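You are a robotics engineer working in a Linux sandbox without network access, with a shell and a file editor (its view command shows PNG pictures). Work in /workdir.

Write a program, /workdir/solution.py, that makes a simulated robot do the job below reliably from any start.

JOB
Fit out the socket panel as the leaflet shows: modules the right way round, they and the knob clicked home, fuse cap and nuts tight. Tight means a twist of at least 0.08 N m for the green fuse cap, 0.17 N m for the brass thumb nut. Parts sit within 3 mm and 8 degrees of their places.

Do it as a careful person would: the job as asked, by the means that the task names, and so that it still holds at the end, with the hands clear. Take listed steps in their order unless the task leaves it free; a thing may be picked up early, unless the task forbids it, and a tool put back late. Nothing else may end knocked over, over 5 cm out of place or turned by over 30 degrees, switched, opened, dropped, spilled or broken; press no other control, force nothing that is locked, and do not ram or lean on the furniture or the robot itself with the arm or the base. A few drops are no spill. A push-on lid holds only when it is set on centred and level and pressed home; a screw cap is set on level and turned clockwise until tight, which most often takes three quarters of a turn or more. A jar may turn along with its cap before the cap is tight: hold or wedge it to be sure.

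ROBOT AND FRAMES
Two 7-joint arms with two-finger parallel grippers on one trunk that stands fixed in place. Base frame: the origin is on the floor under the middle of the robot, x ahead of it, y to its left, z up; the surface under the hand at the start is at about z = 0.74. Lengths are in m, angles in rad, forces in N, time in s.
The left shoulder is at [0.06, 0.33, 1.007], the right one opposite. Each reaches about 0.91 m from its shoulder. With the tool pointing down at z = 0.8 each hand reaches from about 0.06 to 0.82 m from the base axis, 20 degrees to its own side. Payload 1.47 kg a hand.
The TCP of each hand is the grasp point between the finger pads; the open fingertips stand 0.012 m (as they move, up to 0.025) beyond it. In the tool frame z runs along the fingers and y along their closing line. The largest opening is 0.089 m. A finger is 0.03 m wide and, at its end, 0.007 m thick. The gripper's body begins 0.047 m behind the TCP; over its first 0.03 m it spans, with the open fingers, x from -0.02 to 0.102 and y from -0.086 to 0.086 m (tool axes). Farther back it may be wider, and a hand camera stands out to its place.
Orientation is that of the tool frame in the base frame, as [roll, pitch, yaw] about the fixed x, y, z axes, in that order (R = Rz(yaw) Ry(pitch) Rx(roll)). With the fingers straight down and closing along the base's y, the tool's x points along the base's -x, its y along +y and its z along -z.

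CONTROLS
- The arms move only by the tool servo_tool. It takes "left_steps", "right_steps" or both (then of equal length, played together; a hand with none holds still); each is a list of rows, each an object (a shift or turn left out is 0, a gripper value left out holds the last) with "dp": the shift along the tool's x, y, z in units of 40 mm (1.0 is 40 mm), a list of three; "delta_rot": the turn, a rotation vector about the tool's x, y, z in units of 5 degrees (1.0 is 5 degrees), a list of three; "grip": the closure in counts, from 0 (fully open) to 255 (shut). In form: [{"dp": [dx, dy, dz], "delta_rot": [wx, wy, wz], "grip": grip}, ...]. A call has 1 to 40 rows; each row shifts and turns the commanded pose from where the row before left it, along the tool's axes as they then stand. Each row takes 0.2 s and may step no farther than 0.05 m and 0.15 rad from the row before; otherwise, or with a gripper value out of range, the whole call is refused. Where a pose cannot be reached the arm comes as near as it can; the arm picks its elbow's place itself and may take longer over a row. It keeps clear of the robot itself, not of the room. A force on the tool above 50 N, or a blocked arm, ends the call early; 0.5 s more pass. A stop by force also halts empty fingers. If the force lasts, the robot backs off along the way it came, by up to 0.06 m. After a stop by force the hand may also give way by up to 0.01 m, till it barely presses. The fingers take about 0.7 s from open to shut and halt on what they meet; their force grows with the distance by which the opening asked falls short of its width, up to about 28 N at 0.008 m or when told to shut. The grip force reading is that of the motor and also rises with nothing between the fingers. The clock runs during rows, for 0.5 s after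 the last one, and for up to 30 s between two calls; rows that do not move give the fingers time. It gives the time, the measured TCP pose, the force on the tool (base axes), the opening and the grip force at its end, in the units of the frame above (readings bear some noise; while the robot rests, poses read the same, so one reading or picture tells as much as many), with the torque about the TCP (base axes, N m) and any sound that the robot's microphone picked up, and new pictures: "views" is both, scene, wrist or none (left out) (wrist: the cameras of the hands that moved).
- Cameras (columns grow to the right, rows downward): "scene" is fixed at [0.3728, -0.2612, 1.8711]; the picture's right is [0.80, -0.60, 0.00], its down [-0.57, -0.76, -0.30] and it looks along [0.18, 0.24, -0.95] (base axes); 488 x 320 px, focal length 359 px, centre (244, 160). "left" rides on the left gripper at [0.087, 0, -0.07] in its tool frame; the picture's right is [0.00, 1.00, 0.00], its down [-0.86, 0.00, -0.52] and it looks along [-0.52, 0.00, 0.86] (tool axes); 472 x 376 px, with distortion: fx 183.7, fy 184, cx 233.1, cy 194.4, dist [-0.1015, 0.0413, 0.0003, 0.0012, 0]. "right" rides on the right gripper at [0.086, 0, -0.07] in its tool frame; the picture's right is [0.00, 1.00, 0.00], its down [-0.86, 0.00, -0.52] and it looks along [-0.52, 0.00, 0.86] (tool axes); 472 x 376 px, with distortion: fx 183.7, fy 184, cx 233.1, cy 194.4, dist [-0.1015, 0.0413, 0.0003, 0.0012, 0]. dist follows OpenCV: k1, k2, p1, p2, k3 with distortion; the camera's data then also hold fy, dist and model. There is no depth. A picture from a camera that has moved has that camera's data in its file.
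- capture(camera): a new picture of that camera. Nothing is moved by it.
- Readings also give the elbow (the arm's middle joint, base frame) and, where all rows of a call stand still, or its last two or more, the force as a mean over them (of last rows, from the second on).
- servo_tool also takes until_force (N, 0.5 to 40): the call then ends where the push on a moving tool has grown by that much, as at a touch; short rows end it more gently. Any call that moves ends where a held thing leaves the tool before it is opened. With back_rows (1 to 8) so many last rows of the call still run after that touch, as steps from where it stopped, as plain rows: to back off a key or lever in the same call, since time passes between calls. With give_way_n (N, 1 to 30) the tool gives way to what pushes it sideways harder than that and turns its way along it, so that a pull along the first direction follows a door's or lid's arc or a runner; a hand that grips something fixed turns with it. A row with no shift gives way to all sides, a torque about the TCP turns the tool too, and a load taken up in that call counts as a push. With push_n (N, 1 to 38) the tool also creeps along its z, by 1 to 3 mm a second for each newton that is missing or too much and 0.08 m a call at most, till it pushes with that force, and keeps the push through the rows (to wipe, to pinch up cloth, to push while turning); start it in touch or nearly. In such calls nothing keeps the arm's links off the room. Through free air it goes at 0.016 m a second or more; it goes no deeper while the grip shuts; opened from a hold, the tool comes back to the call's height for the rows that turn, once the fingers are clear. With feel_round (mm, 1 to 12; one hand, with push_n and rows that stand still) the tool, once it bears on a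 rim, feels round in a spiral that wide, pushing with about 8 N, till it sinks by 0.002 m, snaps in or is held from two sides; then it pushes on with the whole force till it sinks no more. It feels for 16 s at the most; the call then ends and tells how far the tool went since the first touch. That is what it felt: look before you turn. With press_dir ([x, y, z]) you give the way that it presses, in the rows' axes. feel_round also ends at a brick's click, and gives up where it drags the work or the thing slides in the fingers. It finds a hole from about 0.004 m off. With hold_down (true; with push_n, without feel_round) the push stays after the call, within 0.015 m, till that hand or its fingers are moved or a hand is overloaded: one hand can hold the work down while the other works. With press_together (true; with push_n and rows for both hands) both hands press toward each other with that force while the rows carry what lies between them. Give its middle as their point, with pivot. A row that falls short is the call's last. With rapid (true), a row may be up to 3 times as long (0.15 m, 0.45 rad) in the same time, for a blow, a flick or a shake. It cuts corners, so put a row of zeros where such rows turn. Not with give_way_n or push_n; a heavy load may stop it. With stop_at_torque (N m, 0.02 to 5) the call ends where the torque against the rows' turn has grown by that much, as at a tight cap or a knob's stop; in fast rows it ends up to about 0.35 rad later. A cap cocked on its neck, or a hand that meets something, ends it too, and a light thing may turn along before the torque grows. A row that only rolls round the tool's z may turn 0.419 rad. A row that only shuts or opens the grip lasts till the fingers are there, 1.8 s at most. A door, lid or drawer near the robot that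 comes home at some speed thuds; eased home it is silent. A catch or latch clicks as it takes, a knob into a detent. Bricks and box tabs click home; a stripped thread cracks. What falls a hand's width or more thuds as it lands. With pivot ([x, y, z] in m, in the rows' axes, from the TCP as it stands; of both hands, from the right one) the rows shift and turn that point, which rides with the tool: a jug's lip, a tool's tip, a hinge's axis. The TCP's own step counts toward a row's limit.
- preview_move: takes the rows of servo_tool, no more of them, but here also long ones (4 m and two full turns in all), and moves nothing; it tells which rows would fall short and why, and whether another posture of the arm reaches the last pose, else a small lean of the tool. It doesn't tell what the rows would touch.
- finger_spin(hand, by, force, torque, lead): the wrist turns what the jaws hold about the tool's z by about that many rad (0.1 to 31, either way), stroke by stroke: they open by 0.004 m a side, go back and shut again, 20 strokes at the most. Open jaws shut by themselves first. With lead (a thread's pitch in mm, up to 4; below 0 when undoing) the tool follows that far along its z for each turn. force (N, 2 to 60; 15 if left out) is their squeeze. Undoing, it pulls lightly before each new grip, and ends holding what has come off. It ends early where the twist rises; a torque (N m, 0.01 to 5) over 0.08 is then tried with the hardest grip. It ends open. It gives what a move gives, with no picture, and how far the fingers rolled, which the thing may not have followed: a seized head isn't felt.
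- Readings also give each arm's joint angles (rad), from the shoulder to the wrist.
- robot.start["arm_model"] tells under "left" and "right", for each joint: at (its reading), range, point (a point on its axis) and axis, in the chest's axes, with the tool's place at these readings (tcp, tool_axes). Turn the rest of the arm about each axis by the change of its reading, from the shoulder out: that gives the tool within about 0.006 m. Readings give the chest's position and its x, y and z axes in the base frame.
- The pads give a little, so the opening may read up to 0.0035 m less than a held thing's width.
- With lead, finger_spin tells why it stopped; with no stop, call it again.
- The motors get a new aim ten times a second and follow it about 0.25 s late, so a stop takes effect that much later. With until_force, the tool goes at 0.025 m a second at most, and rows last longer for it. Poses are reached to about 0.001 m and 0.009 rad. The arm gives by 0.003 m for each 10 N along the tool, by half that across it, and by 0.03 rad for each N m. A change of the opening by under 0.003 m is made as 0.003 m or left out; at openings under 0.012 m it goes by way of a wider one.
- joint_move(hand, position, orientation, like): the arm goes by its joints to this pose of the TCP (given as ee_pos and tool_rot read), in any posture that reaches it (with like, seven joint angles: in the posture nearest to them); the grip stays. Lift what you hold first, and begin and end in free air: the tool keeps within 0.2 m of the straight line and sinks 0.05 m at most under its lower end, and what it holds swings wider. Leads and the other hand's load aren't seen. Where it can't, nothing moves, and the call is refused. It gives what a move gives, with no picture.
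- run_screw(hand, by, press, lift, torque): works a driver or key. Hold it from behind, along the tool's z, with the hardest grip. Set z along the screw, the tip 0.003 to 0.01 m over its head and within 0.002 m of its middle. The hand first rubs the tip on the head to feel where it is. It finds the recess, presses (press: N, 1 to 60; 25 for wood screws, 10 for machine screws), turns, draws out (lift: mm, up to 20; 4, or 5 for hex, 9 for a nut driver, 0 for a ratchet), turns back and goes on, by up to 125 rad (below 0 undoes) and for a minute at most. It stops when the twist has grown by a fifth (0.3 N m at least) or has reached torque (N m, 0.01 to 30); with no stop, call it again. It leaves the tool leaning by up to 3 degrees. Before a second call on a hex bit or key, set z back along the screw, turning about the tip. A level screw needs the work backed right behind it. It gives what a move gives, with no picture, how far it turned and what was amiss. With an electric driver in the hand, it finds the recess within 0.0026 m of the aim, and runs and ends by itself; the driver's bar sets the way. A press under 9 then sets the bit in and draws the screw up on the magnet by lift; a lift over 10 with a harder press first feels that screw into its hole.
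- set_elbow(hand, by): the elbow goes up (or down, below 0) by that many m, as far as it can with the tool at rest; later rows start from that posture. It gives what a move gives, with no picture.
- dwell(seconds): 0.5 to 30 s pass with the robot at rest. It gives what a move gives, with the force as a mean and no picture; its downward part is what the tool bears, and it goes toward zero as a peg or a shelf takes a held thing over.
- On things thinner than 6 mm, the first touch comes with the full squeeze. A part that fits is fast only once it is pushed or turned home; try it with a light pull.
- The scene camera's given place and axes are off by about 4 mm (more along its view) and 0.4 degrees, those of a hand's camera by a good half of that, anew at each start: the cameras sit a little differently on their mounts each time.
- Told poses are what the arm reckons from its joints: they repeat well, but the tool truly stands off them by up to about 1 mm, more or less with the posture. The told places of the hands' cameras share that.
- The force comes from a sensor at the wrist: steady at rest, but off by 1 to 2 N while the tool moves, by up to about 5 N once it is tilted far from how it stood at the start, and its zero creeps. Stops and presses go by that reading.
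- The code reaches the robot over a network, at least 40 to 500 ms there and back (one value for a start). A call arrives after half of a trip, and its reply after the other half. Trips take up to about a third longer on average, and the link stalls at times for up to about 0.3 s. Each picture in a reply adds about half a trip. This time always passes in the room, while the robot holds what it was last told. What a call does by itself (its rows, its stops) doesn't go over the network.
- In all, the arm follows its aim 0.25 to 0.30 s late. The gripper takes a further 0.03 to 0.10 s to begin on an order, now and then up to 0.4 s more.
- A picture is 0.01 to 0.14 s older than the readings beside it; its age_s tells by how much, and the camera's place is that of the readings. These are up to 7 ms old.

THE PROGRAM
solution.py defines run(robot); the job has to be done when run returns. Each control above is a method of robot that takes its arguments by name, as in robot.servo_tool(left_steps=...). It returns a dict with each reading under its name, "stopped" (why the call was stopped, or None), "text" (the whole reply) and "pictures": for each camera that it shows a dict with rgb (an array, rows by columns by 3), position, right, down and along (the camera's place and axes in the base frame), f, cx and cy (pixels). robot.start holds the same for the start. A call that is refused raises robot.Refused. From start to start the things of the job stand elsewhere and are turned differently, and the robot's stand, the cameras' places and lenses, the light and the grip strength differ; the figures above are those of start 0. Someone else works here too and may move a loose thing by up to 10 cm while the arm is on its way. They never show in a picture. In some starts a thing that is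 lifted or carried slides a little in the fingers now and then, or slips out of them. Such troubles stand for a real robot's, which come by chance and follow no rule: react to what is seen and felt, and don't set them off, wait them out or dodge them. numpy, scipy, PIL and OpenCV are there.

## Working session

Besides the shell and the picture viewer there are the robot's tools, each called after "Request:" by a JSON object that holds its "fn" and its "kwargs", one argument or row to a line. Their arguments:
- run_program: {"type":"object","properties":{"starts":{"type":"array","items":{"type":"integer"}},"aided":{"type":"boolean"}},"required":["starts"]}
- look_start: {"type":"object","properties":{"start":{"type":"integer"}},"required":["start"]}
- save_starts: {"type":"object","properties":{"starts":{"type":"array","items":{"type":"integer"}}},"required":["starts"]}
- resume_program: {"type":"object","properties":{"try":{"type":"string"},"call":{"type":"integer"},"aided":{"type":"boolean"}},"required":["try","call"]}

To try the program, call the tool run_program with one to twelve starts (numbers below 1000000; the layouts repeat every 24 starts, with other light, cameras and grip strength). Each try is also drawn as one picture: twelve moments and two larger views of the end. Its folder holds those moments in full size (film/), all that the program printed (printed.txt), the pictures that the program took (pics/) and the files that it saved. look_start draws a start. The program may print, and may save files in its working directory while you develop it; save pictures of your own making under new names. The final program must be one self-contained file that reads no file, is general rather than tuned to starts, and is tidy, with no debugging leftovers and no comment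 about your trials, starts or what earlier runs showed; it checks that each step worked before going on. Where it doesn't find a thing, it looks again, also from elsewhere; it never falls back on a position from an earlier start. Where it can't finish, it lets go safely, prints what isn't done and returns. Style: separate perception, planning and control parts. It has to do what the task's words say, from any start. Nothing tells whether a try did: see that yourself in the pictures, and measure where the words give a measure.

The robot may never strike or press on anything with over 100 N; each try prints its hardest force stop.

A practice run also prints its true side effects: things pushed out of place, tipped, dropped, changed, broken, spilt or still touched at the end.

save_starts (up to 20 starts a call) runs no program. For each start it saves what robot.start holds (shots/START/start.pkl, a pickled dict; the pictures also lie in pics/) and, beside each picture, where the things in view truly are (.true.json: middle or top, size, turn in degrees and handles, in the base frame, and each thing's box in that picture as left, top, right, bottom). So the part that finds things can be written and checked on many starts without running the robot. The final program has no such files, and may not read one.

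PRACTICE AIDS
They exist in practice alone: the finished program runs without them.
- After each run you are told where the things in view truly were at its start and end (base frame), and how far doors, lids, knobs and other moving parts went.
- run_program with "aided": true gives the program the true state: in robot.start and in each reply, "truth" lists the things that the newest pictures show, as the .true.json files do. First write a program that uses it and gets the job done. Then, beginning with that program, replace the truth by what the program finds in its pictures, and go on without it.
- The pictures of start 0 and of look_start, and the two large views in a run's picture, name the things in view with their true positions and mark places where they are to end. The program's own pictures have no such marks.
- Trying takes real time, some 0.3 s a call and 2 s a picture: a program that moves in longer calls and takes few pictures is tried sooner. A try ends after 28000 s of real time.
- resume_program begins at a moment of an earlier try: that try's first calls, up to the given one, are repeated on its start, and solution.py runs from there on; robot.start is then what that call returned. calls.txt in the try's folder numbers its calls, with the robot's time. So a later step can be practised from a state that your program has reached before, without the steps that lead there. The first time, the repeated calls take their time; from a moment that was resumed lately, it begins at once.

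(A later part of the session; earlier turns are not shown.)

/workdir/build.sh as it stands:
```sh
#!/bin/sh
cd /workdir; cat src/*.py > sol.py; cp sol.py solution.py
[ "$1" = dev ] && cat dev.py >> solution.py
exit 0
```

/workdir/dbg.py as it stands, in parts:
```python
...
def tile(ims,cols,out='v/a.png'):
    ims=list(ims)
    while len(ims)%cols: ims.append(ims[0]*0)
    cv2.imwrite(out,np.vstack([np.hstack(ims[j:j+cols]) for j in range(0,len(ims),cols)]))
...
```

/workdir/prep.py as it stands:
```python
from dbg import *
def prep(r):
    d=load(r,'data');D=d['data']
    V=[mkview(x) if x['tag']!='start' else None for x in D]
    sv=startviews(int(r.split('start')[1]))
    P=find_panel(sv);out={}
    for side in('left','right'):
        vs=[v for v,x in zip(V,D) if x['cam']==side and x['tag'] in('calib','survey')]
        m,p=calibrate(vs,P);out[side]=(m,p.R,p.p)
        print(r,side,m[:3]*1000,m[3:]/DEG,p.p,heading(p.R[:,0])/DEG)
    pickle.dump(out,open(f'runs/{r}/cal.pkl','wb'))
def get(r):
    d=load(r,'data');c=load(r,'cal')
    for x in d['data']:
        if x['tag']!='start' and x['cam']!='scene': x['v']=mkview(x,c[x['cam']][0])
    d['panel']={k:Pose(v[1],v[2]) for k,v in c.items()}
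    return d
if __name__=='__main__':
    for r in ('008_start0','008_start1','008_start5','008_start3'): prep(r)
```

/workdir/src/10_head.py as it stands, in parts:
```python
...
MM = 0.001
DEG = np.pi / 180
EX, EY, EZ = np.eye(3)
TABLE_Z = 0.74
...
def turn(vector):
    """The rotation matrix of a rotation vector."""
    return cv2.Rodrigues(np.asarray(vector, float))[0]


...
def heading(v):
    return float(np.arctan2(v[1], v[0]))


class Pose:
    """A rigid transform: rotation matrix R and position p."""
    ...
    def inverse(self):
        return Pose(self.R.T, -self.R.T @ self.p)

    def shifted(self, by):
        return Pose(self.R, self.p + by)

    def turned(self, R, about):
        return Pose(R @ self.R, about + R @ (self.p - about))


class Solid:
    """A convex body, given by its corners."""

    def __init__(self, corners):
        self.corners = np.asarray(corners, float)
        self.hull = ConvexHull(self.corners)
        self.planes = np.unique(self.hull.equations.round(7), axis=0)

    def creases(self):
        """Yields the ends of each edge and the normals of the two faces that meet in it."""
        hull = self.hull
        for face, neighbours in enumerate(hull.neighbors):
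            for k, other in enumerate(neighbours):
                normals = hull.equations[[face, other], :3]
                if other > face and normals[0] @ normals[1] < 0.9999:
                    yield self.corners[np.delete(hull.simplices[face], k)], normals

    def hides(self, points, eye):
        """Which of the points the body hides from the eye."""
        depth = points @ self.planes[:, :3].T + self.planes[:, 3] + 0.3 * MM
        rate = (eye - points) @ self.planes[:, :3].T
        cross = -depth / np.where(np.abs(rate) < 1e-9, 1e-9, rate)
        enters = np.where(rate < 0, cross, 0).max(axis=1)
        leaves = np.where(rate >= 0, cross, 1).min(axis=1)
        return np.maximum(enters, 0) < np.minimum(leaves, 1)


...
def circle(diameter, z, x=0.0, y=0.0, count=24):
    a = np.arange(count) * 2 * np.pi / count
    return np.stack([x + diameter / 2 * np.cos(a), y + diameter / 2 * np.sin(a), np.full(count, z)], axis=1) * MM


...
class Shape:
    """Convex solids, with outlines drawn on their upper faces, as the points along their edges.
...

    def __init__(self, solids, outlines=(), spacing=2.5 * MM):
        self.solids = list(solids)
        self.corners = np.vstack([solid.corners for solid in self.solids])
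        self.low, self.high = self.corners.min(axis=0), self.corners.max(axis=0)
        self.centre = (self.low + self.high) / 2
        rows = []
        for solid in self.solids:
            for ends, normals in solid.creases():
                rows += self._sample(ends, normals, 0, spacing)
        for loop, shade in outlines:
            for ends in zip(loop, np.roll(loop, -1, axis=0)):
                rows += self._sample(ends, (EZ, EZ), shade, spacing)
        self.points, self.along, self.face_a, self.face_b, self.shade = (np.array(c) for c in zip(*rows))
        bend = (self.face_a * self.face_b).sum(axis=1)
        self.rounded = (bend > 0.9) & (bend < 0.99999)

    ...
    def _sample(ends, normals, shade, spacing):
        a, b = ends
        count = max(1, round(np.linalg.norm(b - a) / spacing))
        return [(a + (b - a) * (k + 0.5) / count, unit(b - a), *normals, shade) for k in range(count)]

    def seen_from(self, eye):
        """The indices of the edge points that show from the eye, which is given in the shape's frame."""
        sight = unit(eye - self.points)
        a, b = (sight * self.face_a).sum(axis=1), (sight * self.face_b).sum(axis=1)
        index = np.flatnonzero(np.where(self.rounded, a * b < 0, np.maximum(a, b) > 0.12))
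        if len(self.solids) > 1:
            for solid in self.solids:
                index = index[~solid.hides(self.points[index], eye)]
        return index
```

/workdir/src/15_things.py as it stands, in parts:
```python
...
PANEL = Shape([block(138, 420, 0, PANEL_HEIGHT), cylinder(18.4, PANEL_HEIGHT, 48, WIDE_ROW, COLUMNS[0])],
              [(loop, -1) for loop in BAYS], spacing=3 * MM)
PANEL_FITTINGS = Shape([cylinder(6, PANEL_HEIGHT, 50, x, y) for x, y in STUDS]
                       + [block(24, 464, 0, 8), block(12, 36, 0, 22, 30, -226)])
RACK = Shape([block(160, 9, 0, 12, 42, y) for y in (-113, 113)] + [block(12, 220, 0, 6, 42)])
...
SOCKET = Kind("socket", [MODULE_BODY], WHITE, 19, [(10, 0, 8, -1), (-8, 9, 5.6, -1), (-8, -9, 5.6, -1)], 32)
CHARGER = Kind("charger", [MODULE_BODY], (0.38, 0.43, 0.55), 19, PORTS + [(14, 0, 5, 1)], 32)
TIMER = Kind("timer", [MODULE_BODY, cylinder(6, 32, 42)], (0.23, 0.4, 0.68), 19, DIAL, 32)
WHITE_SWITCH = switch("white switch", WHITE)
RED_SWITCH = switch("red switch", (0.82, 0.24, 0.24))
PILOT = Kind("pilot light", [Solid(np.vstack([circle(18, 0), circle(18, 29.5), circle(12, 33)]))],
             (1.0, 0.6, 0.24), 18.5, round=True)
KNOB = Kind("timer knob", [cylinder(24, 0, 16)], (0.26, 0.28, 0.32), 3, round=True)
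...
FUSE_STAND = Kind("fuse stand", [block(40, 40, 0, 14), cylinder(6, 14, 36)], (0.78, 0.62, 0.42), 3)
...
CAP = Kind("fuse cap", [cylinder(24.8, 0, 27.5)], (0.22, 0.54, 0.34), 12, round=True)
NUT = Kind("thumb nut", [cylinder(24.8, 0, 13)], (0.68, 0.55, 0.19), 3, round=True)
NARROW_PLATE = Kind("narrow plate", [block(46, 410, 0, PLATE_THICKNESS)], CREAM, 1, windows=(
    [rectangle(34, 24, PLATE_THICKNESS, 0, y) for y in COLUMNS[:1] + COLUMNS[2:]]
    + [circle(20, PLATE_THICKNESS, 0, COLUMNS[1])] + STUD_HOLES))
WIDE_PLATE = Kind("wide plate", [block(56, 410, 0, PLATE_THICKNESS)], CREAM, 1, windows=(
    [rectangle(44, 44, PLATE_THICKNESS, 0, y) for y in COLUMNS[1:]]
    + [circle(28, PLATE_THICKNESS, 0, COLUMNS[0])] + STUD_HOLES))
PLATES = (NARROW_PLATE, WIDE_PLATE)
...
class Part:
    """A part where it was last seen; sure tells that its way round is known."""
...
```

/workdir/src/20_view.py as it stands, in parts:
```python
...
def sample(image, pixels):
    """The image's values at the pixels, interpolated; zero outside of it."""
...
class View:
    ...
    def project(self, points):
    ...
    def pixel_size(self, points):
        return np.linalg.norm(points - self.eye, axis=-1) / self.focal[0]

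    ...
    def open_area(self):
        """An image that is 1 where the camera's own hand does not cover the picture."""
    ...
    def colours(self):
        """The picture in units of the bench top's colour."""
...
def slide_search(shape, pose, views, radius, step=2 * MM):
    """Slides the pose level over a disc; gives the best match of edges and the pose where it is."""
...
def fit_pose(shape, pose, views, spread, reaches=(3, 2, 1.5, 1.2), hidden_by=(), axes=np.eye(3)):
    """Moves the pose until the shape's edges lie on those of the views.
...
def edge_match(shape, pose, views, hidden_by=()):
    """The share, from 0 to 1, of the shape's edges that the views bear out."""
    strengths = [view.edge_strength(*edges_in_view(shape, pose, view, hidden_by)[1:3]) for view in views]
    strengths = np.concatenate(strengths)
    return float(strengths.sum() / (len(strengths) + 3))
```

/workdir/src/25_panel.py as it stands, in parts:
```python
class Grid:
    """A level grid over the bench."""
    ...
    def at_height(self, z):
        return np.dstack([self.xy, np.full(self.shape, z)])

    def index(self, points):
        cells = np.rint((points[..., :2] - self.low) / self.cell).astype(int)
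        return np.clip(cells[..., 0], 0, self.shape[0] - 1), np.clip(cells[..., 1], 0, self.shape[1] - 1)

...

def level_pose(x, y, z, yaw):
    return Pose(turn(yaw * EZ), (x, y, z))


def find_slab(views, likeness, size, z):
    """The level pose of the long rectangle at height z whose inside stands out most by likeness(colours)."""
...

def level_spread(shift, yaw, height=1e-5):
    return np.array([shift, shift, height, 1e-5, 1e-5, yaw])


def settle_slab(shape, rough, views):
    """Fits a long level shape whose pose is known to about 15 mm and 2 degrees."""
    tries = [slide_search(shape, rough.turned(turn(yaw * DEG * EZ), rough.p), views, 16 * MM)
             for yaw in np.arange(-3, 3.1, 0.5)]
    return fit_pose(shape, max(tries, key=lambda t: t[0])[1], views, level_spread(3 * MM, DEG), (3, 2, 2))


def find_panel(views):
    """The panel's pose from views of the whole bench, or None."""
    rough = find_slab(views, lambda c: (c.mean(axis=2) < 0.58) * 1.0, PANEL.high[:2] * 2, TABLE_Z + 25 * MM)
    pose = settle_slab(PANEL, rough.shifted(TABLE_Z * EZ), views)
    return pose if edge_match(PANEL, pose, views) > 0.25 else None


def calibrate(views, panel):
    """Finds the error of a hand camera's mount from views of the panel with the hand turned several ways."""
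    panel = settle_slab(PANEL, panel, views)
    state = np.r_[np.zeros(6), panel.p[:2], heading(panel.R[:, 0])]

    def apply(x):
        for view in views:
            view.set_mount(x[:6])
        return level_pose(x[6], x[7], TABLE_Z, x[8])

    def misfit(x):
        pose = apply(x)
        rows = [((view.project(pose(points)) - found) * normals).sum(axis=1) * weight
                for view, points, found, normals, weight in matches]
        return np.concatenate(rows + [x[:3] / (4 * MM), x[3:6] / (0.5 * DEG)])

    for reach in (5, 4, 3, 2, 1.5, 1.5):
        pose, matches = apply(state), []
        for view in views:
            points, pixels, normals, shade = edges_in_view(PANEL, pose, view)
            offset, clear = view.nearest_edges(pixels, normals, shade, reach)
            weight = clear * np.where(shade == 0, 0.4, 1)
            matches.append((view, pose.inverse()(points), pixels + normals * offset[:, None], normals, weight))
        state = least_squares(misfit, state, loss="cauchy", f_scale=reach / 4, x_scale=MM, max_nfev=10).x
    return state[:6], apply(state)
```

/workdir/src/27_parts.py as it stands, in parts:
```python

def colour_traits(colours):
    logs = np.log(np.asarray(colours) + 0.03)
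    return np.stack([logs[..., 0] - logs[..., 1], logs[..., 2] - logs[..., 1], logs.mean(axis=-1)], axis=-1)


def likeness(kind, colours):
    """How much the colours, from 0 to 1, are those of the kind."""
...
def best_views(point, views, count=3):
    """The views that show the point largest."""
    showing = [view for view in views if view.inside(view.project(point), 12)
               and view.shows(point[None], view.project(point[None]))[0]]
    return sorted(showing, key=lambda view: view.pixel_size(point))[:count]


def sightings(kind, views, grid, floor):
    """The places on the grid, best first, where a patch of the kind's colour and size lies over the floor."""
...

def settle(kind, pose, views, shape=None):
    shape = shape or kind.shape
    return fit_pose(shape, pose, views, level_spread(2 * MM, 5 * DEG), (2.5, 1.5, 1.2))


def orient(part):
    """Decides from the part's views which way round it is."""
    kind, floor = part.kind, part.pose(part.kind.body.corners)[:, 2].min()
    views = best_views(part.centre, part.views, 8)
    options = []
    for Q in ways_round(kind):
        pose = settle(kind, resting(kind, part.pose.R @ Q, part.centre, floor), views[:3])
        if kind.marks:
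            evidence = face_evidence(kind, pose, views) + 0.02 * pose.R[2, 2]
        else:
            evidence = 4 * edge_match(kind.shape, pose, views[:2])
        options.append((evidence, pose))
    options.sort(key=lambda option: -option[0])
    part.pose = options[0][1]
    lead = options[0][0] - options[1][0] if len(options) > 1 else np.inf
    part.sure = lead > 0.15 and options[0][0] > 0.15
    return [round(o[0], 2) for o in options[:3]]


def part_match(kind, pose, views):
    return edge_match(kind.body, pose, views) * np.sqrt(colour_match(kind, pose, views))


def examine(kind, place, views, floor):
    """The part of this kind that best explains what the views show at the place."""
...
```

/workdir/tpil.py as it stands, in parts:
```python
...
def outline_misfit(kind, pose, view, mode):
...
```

```bash
cd /workdir && python - <<'E'
s=open('src/10_head.py').read()
s=s.replace('''    def __init__(self, solids, outlines=(), spacing=2.5 * MM):
        self.solids = list(solids)
        self.corners = np.vstack([solid.corners for solid in self.solids])
        self.low, self.high = self.corners.min(axis=0), self.corners.max(axis=0)
        self.centre = (self.low + self.high) / 2
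        rows = []
        for solid in self.solids:
            for ends, normals in solid.creases():
                rows += self._sample(ends, normals, 0, spacing)
        for loop, shade in outlines:
            for ends in zip(loop, np.roll(loop, -1, axis=0)):
                rows += self._sample(ends, (EZ, EZ), shade, spacing)
        self.points, self.along, self.face_a, self.face_b, self.shade = (np.array(c) for c in zip(*rows))
        bend''','''    def __init__(self, solids, outlines=(), spacing=2.5 * MM, edges=None):
        self.solids = list(solids)
        self.corners = np.vstack([solid.corners for solid in self.solids])
        self.low, self.high = self.corners.min(axis=0), self.corners.max(axis=0)
        self.centre = (self.low + self.high) / 2
        if edges is None:
            rows = []
            for solid in self.solids:
                for ends, normals in solid.creases():
                    rows += self._sample(ends, normals, 0, spacing)
            for loop, shade in outlines:
                for ends in zip(loop, np.roll(loop, -1, axis=0)):
                    rows += self._sample(ends, (EZ, EZ), shade, spacing)
            edges = [np.array(column) for column in zip(*rows)]
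        self.points, self.along, self.face_a, self.face_b, self.shade = edges
        bend''')
s=s.replace('''    def seen_from(self, eye):''','''    @classmethod
    def joined(cls, members, near, radius):
        """One shape of several shapes at their poses, with only the edges within radius of a point."""
        solids = [Solid(pose(solid.corners)) for shape, pose in members for solid in shape.solids]
        edges = [(pose(s.points), s.along @ pose.R.T, s.face_a @ pose.R.T, s.face_b @ pose.R.T, s.shade)
                 for s, pose in members]
        edges = [np.concatenate(column) for column in zip(*edges)]
        keep = np.linalg.norm(edges[0] - near, axis=1) < radius
        return cls(solids, edges=[column[keep] for column in edges])

    def seen_from(self, eye):''')
s=s.replace('''class Solid:''','''def level_pose(x, y, z, yaw=0.0):
    return Pose(turn(yaw * EZ), (x, y, z))


class Solid:''')
open('src/10_head.py','w').write(s)

s=open('src/25_panel.py').read()
a=s.index('def level_pose');b=s.index('def level_spread')
s=s[:a]+'''def find_slab(views, kind_of_colour, shape, windows, z):
    """The level pose of the long shape whose top, at height z, stands out most by kind_of_colour(colours)."""
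    grid = Grid(3 * MM)
    total, count = np.zeros(grid.shape, np.float32), np.full(grid.shape, 0.3, np.float32)
    for view in views:
        pixels = view.project(grid.at_height(z))
        seen = sample(view.open_area(), pixels) > 0.99
        total += seen * (kind_of_colour(sample(view.colours(), pixels)) - 0.5)
        count += seen
    best = -np.inf, None
    offsets = np.dstack(np.mgrid[-85:86, -85:86]) * grid.cell
    for yaw in np.arange(-35, 35.1, 1.0) * DEG:
        local = offsets @ turn(yaw * EZ)[:2, :2]
        beyond = (np.abs(local) - shape.high[:2]).max(axis=2)
        kernel = (beyond < 0) - 1.0 * ((beyond >= 0) & (beyond < 12 * MM))
        for loop in windows:
            kernel[((local > loop.min(axis=0)[:2]) & (local < loop.max(axis=0)[:2])).all(axis=2)] = -1
        response = cv2.filter2D((total / count).astype(np.float32), -1, kernel.astype(np.float32))
        at = np.unravel_index(response.argmax(), grid.shape)
        if response[at] > best[0]:
            best = response[at], level_pose(*grid.xy[at], 0, yaw)
    return best[1]


'''+s[b:]
a=s.index('def find_panel');b=s.index('def calibrate')
s=s[:a]+'''def find_panel(views):
    """The panel's pose from views of the whole bench, or None."""
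    rough = find_slab(views, lambda c: (c.mean(axis=2) < 0.58) * 1.0, PANEL, (), TABLE_Z + 25 * MM)
    pose = settle_slab(PANEL, rough.shifted(TABLE_Z * EZ), views)
    return pose if edge_match(PANEL, pose, views) > 0.25 else None


'''+s[b:]
open('src/25_panel.py','w').write(s)

s=open('src/27_parts.py').read()
s=s.replace('''def settle(kind, pose, views, shape=None):''','''def outline_misfit(kind, pose, view):
    """By how many pixels one end of a coloured part is blunter or sharper than its shape would show."""
    drawn = view.project(pose(kind.shape.corners))
    spans = [np.arange(low - 3, high + 3, 0.25) for low, high in zip(drawn.min(axis=0), drawn.max(axis=0))]
    pixels = np.dstack(np.meshgrid(*spans))
    seen = pixels[ndimage.binary_opening(likeness(kind, sample(view.colours(), pixels)) > 0.2, iterations=2)]
    if len(seen) == 0:
        return 0.0
    ways = circle(2000, 0, count=32)[:, :2].T
    gaps = np.fft.rfft((seen @ ways).max(axis=0) - (drawn @ ways).max(axis=0)) / 16
    return float(np.linalg.norm(gaps[3:8:2]))


def settle(kind, pose, views, shape=None):''')
s=s.replace('''            evidence = 4 * edge_match(kind.shape, pose, views[:2])
''','''            evidence = -sum(outline_misfit(kind, pose, view) * (0.8 * MM / view.pixel_size(part.centre)) ** 2
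                            for view in views[:3]) / 3
''')
s=s.replace('''    part.sure = lead > 0.15 and options[0][0] > 0.15
    return [round(o[0], 2) for o in options[:3]]
''','''    part.sure = lead > 0.2 and (options[0][0] > 0.2 or not kind.marks)
''')
s+='''

def find_plate(kind, views, floors):
    """The plate of this kind, lying on one of the floors, or None."""
    rough = find_slab(views, lambda c: likeness(kind, c), kind.shape, kind.windows, floors[0] + kind.size[2])
    near = best_views(rough.p + floors[0] * EZ, views, 5)
    poses = [settle_slab(kind.shape, rough.shifted(floor * EZ).turned(turn(yaw * EZ), rough.p), near)
             for floor in floors for yaw in (0, np.pi)]
    matches = [edge_match(kind.shape, pose, near) for pose in poses]
    return Part(kind, poses[int(np.argmax(matches))], max(matches), True) if max(matches) > 0.33 else None


def find_again(part, view):
    """Fits the part anew, near where it was; tells whether the view shows it there."""
    kind = part.kind
    if kind in PLATES:
        pose = settle_slab(kind.shape, part.pose, [view])
        match = edge_match(kind.shape, pose, [view])
    else:
        turns = (0,) if kind.round and part.upright else (-10, -5, 0, 5, 10)
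        tries = [slide_search(kind.shape, part.pose.turned(turn(yaw * DEG * EZ), part.centre), [view], 7 * MM, MM)
                 for yaw in turns]
        pose = settle(kind, max(tries, key=lambda t: t[0])[1], [view])
        match = part_match(kind, pose, [view])
        if kind.round and part.upright:
            pose = Pose(part.pose.R, pose.p)
    if match > GOOD_MATCH:
        part.pose, part.match = pose, match
        part.views.append(view)
    return match > GOOD_MATCH


def find_held(kind, expected, view):
    """The pose of a held part, which may have slid along the pads or turned between them, and its match."""
    axes, middle = view.tool.R, expected(kind.body.centre)
    spread = np.array([2 * MM, 0.4 * MM, 1.2 * MM, 0.4 * DEG, 2 * DEG, 0.4 * DEG])
    tries = []
    for tilt in (0,) if kind in PLATES else (0, -6, 6, -12, 12):
        for slid in (0, 3, 6):
            start = expected.turned(turn(tilt * DEG * axes[:, 1]), middle).shifted(slid * MM * axes[:, 2])
            start = slide_search(kind.shape, start, [view], 4 * MM, MM)[1]
            start = start.shifted(axes[:, 1] * (axes[:, 1] @ (middle - start(kind.body.centre))))
            pose = fit_pose(kind.shape, start, [view], spread, axes=axes)
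            match = edge_match(kind.shape, pose, [view])
            tries.append((match - 0.004 * abs(tilt) - 0.01 * slid, match, pose))
    _, match, pose = max(tries, key=lambda t: t[0])
    return pose, match


def clutter_heights(views, known, grid):
    """How high things reach that are neither the bench top nor among the known shapes."""
    masks = []
    for view in views:
        traits = colour_traits(cv2.GaussianBlur(view.colours(), (0, 0), 1))
        edges = np.sqrt((view.slope_u ** 2 + view.slope_v ** 2).mean(axis=2)) > 5 * view.noise
        mask = np.uint8((np.linalg.norm(traits[..., :2], axis=2) > 0.13) | (traits[..., 2] < -0.8) | edges)
        explained = np.zeros_like(mask)
        for shape, pose in known:
            for solid in shape.solids:
                outline = cv2.convexHull(np.rint(view.project(pose(solid.corners))).astype(np.int32))
                cv2.fillConvexPoly(explained, outline, 1)
        mask[cv2.dilate(explained, np.ones((7, 7), np.uint8)) > 0] = 0
        masks.append(cv2.morphologyEx(mask, cv2.MORPH_CLOSE, np.ones((13, 13), np.uint8)).astype(np.float32))
    heights, step = np.full(grid.shape, TABLE_Z), 12 * MM
    solid = np.ones(grid.shape, bool)
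    for level in range(16):
        points = grid.at_height(TABLE_Z + (level + 0.5) * step)[solid]
        seen, covered = np.zeros(len(points)), np.zeros(len(points))
        for view, mask in zip(views, masks):
            pixels = view.project(points)
            shown = (sample(view.open_area(), pixels) > 0.99) * (MM / view.pixel_size(points)) ** 2
            seen += shown
            covered += shown * sample(mask, pixels)
        solid[solid] = (covered >= 0.75 * seen) & ((seen > 0) | (level > 0))
        heights[solid] += step
        if not solid.any():
            break
    return np.where(solid, 1.05, heights)
'''
s=s.replace('''def colour_traits(colours):''','''GOOD_MATCH = 0.32


def colour_traits(colours):''')
open('src/27_parts.py','w').write(s)
E
cat > src/29_bench.py <<'E'


# The free part of the bench top, in the panel's frame: a wall bounds it on the right.
BENCH_LOW, BENCH_HIGH = np.array([-0.32, -0.595]), np.array([0.48, 0.6])
MAP = Grid(2 * MM, (0.1, -0.85), (1.15, 0.95))


class Bench:
    """What is known of the bench: the panel with what is fitted to it, the loose parts, and the rest."""

    def __init__(self, panel):
        self.panel = panel
        self.fitted, self.loose, self.fixtures = [], [], []
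        local = panel.inverse()(MAP.at_height(TABLE_Z))
        self.walls = np.where(local[..., 1] < BENCH_LOW[1], 2.0, TABLE_Z)
        self.clutter = np.where(local[..., 0] > 0.3, 1.0, TABLE_Z + 0.06 + 0.05 * (local[..., 1] > 0.45))

    def assembly(self):
        """The shapes of the panel and of what is fitted to it, with their poses in the panel's frame."""
        return [(PANEL, Pose()), (PANEL_FITTINGS, Pose())] + [(kind.shape, pose) for kind, pose in self.fitted]

    def shapes(self, without=None):
        return ([(shape, self.panel * pose) for shape, pose in self.assembly()] + self.fixtures
                + [(part.kind.shape, part.pose) for part in self.loose if part is not without])

    def heights(self, without=None):
        """The height of all known things over each cell of the map."""
        heights = self.walls.astype(np.float32)
        tops = [pose(solid.corners) for shape, pose in self.shapes(without) for solid in shape.solids]
        for corners in sorted(tops, key=lambda c: c[:, 2].max()):
            cv2.fillConvexPoly(heights, MAP.outline(corners), float(corners[:, 2].max()), shift=4)
        return heights

    def of_kind(self, kind):
        return [part for part in self.loose if part.kind is kind]

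    def find_parts(self, wanted, views):
        """Adds what the views show of the wanted parts, which map each kind to its number."""
        grid = Grid(2.5 * MM, self.panel.p[:2] + BENCH_LOW, self.panel.p[:2] + BENCH_HIGH)
        heights, found = self.heights(), []
        for kind, count in wanted.items():
            if kind in PLATES:
                found.append(find_plate(kind, views, (TABLE_Z + RACK.high[2], TABLE_Z)))
                continue
            places = [place for place in sightings(kind, views, grid, TABLE_Z)
                      if heights[MAP.index(place)] < place[2] and self._may_hold_part(place)]
            found += [examine(kind, place, views, TABLE_Z) for place in places[:10 + 3 * count]]
        for part in sorted((part for part in found if part), key=lambda part: -part.match):
            apart = all(np.linalg.norm(part.centre - other.centre) > 18 * MM for other in self.loose)
            if part.match > GOOD_MATCH and apart and len(self.of_kind(part.kind)) < wanted[part.kind]:
                if part.kind not in PLATES:
                    orient(part)
                self.loose.append(part)

    def _may_hold_part(self, place):
        far, left, _ = self.panel.inverse()(place)
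        return far < 0.3 or abs(left) > 0.2

    def find_surroundings(self, views):
        """Places the rack under the narrow plate and maps whatever else stands on the bench."""
        for plate in self.of_kind(NARROW_PLATE):
            self.fixtures.append((RACK, level_pose(*plate.pose.p[:2], TABLE_Z, heading(plate.pose.R[:, 0]))))
        coarse = Grid(4 * MM, MAP.low, MAP.xy[-1, -1] + MM)
        heights = ndimage.grey_opening(clutter_heights(views, self.shapes(), coarse), size=3)
        self.clutter = heights[coarse.index(MAP.xy)]

    def locate_panel(self, view, near, radius, hidden_by):
        """The panel's pose as one close view shows it around a point, which is given in the panel's frame."""
        shape = Shape.joined(self.assembly()[:1] + self.assembly()[2:], near, radius)
        return fit_pose(shape, self.panel, [view], level_spread(1.5 * MM, 0.3 * DEG), hidden_by=hidden_by)
E
./build.sh; cat > tbench.py <<'E'
from prep import *
import time,sys
W={SOCKET:3,CHARGER:1,TIMER:1,WHITE_SWITCH:4,RED_SWITCH:1,PILOT:1,KNOB:1,FUSE_STAND:1,CAP:1,NUT:4,NARROW_PLATE:1,WIDE_PLATE:1}
def mapim(b):
    h=b.heights();im=np.dstack([np.clip((h-.74)*4000,0,255),np.clip((h-.74)*4000,0,255),np.clip((b.clutter-.74)*1500+60*(b.clutter>.741),0,255)]).astype(np.uint8)
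    return np.ascontiguousarray(im[::-1,::-1])
if __name__=='__main__':
  ims=[]
  for r in sys.argv[1:]:
    d=get(r);vs=[x['v'] for x in d['data'] if x['tag'] in('calib','survey')];t0=time.time()
    b=Bench(d['panel']['left']);b.find_parts(W,vs);t1=time.time();b.find_surroundings(vs)
    print(r,t1-t0,time.time()-t1,len(b.loose),[(p.kind.name[:7],round(p.match,2),'' if p.sure else 'u') for p in b.loose])
    ims.append(mapim(b))
  tile(ims,2)
E
python tbench.py 008_start0 008_start1 008_start5
```

```text
008_start0 19.327313661575317 0.5438425540924072 19 [('fuse ca', np.float64(0.62), ''), ('narrow ', 0.61, ''), ('timer k', np.float64(0.59), ''), ('red swi', np.float64(0.59), ''), ('fuse st', np.float64(0.58), ''), ('white s', np.float64(0.56), 'u'), ('socket', np.float64(0.56), ''), ('thumb n', np.float64(0.56), ''), ('wide pl', 0.55, ''), ('white s', np.float64(0.51), 'u'), ('timer', np.float64(0.5), ''), ('socket', np.float64(0.5), ''), ('pilot l', np.float64(0.46), 'u'), ('socket', np.float64(0.46), ''), ('white s', np.float64(0.43), 'u'), ('thumb n', np.float64(0.4), ''), ('thumb n', np.float64(0.4), ''), ('thumb n', np.float64(0.39), ''), ('charger', np.float64(0.35), '')]
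008_start1 19.067641019821167 0.6874904632568359 20 [('fuse ca', np.float64(0.67), ''), ('narrow ', 0.67, ''), ('wide pl', 0.65, ''), ('timer k', np.float64(0.62), ''), ('fuse st', np.float64(0.61), ''), ('thumb n', np.float64(0.61), ''), ('thumb n', np.float64(0.6), ''), ('white s', np.float64(0.57), 'u'), ('thumb n', np.float64(0.56), ''), ('timer', np.float64(0.55), ''), ('red swi', np.float64(0.51), 'u'), ('white s', np.float64(0.47), 'u'), ('socket', np.float64(0.46), ''), ('charger', np.float64(0.44), ''), ('socket', np.float64(0.43), ''), ('thumb n', np.float64(0.42), ''), ('pilot l', np.float64(0.42), ''), ('socket', np.float64(0.41), ''), ('white s', np.float64(0.34), ''), ('white s', np.float64(0.33), '')]
008_start5 19.009913206100464 0.5779109001159668 20 [('narrow ', 0.67, ''), ('wide pl', 0.66, ''), ('timer k', np.float64(0.58), ''), ('thumb n', np.float64(0.57), ''), ('red swi', np.float64(0.57), ''), ('fuse st', np.float64(0.57), ''), ('pilot l', np.float64(0.54), 'u'), ('white s', np.float64(0.53), 'u'), ('thumb n', np.float64(0.53), ''), ('socket', np.float64(0.51), ''), ('socket', np.float64(0.51), ''), ('fuse ca', np.float64(0.5), ''), ('thumb n', np.float64(0.5), ''), ('white s', np.float64(0.49), 'u'), ('socket', np.float64(0.47), ''), ('thumb n', np.float64(0.46), ''), ('timer', np.float64(0.46), ''), ('white s', np.float64(0.45), ''), ('white s', np.float64(0.41), ''), ('charger', np.float64(0.34), '')]
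```

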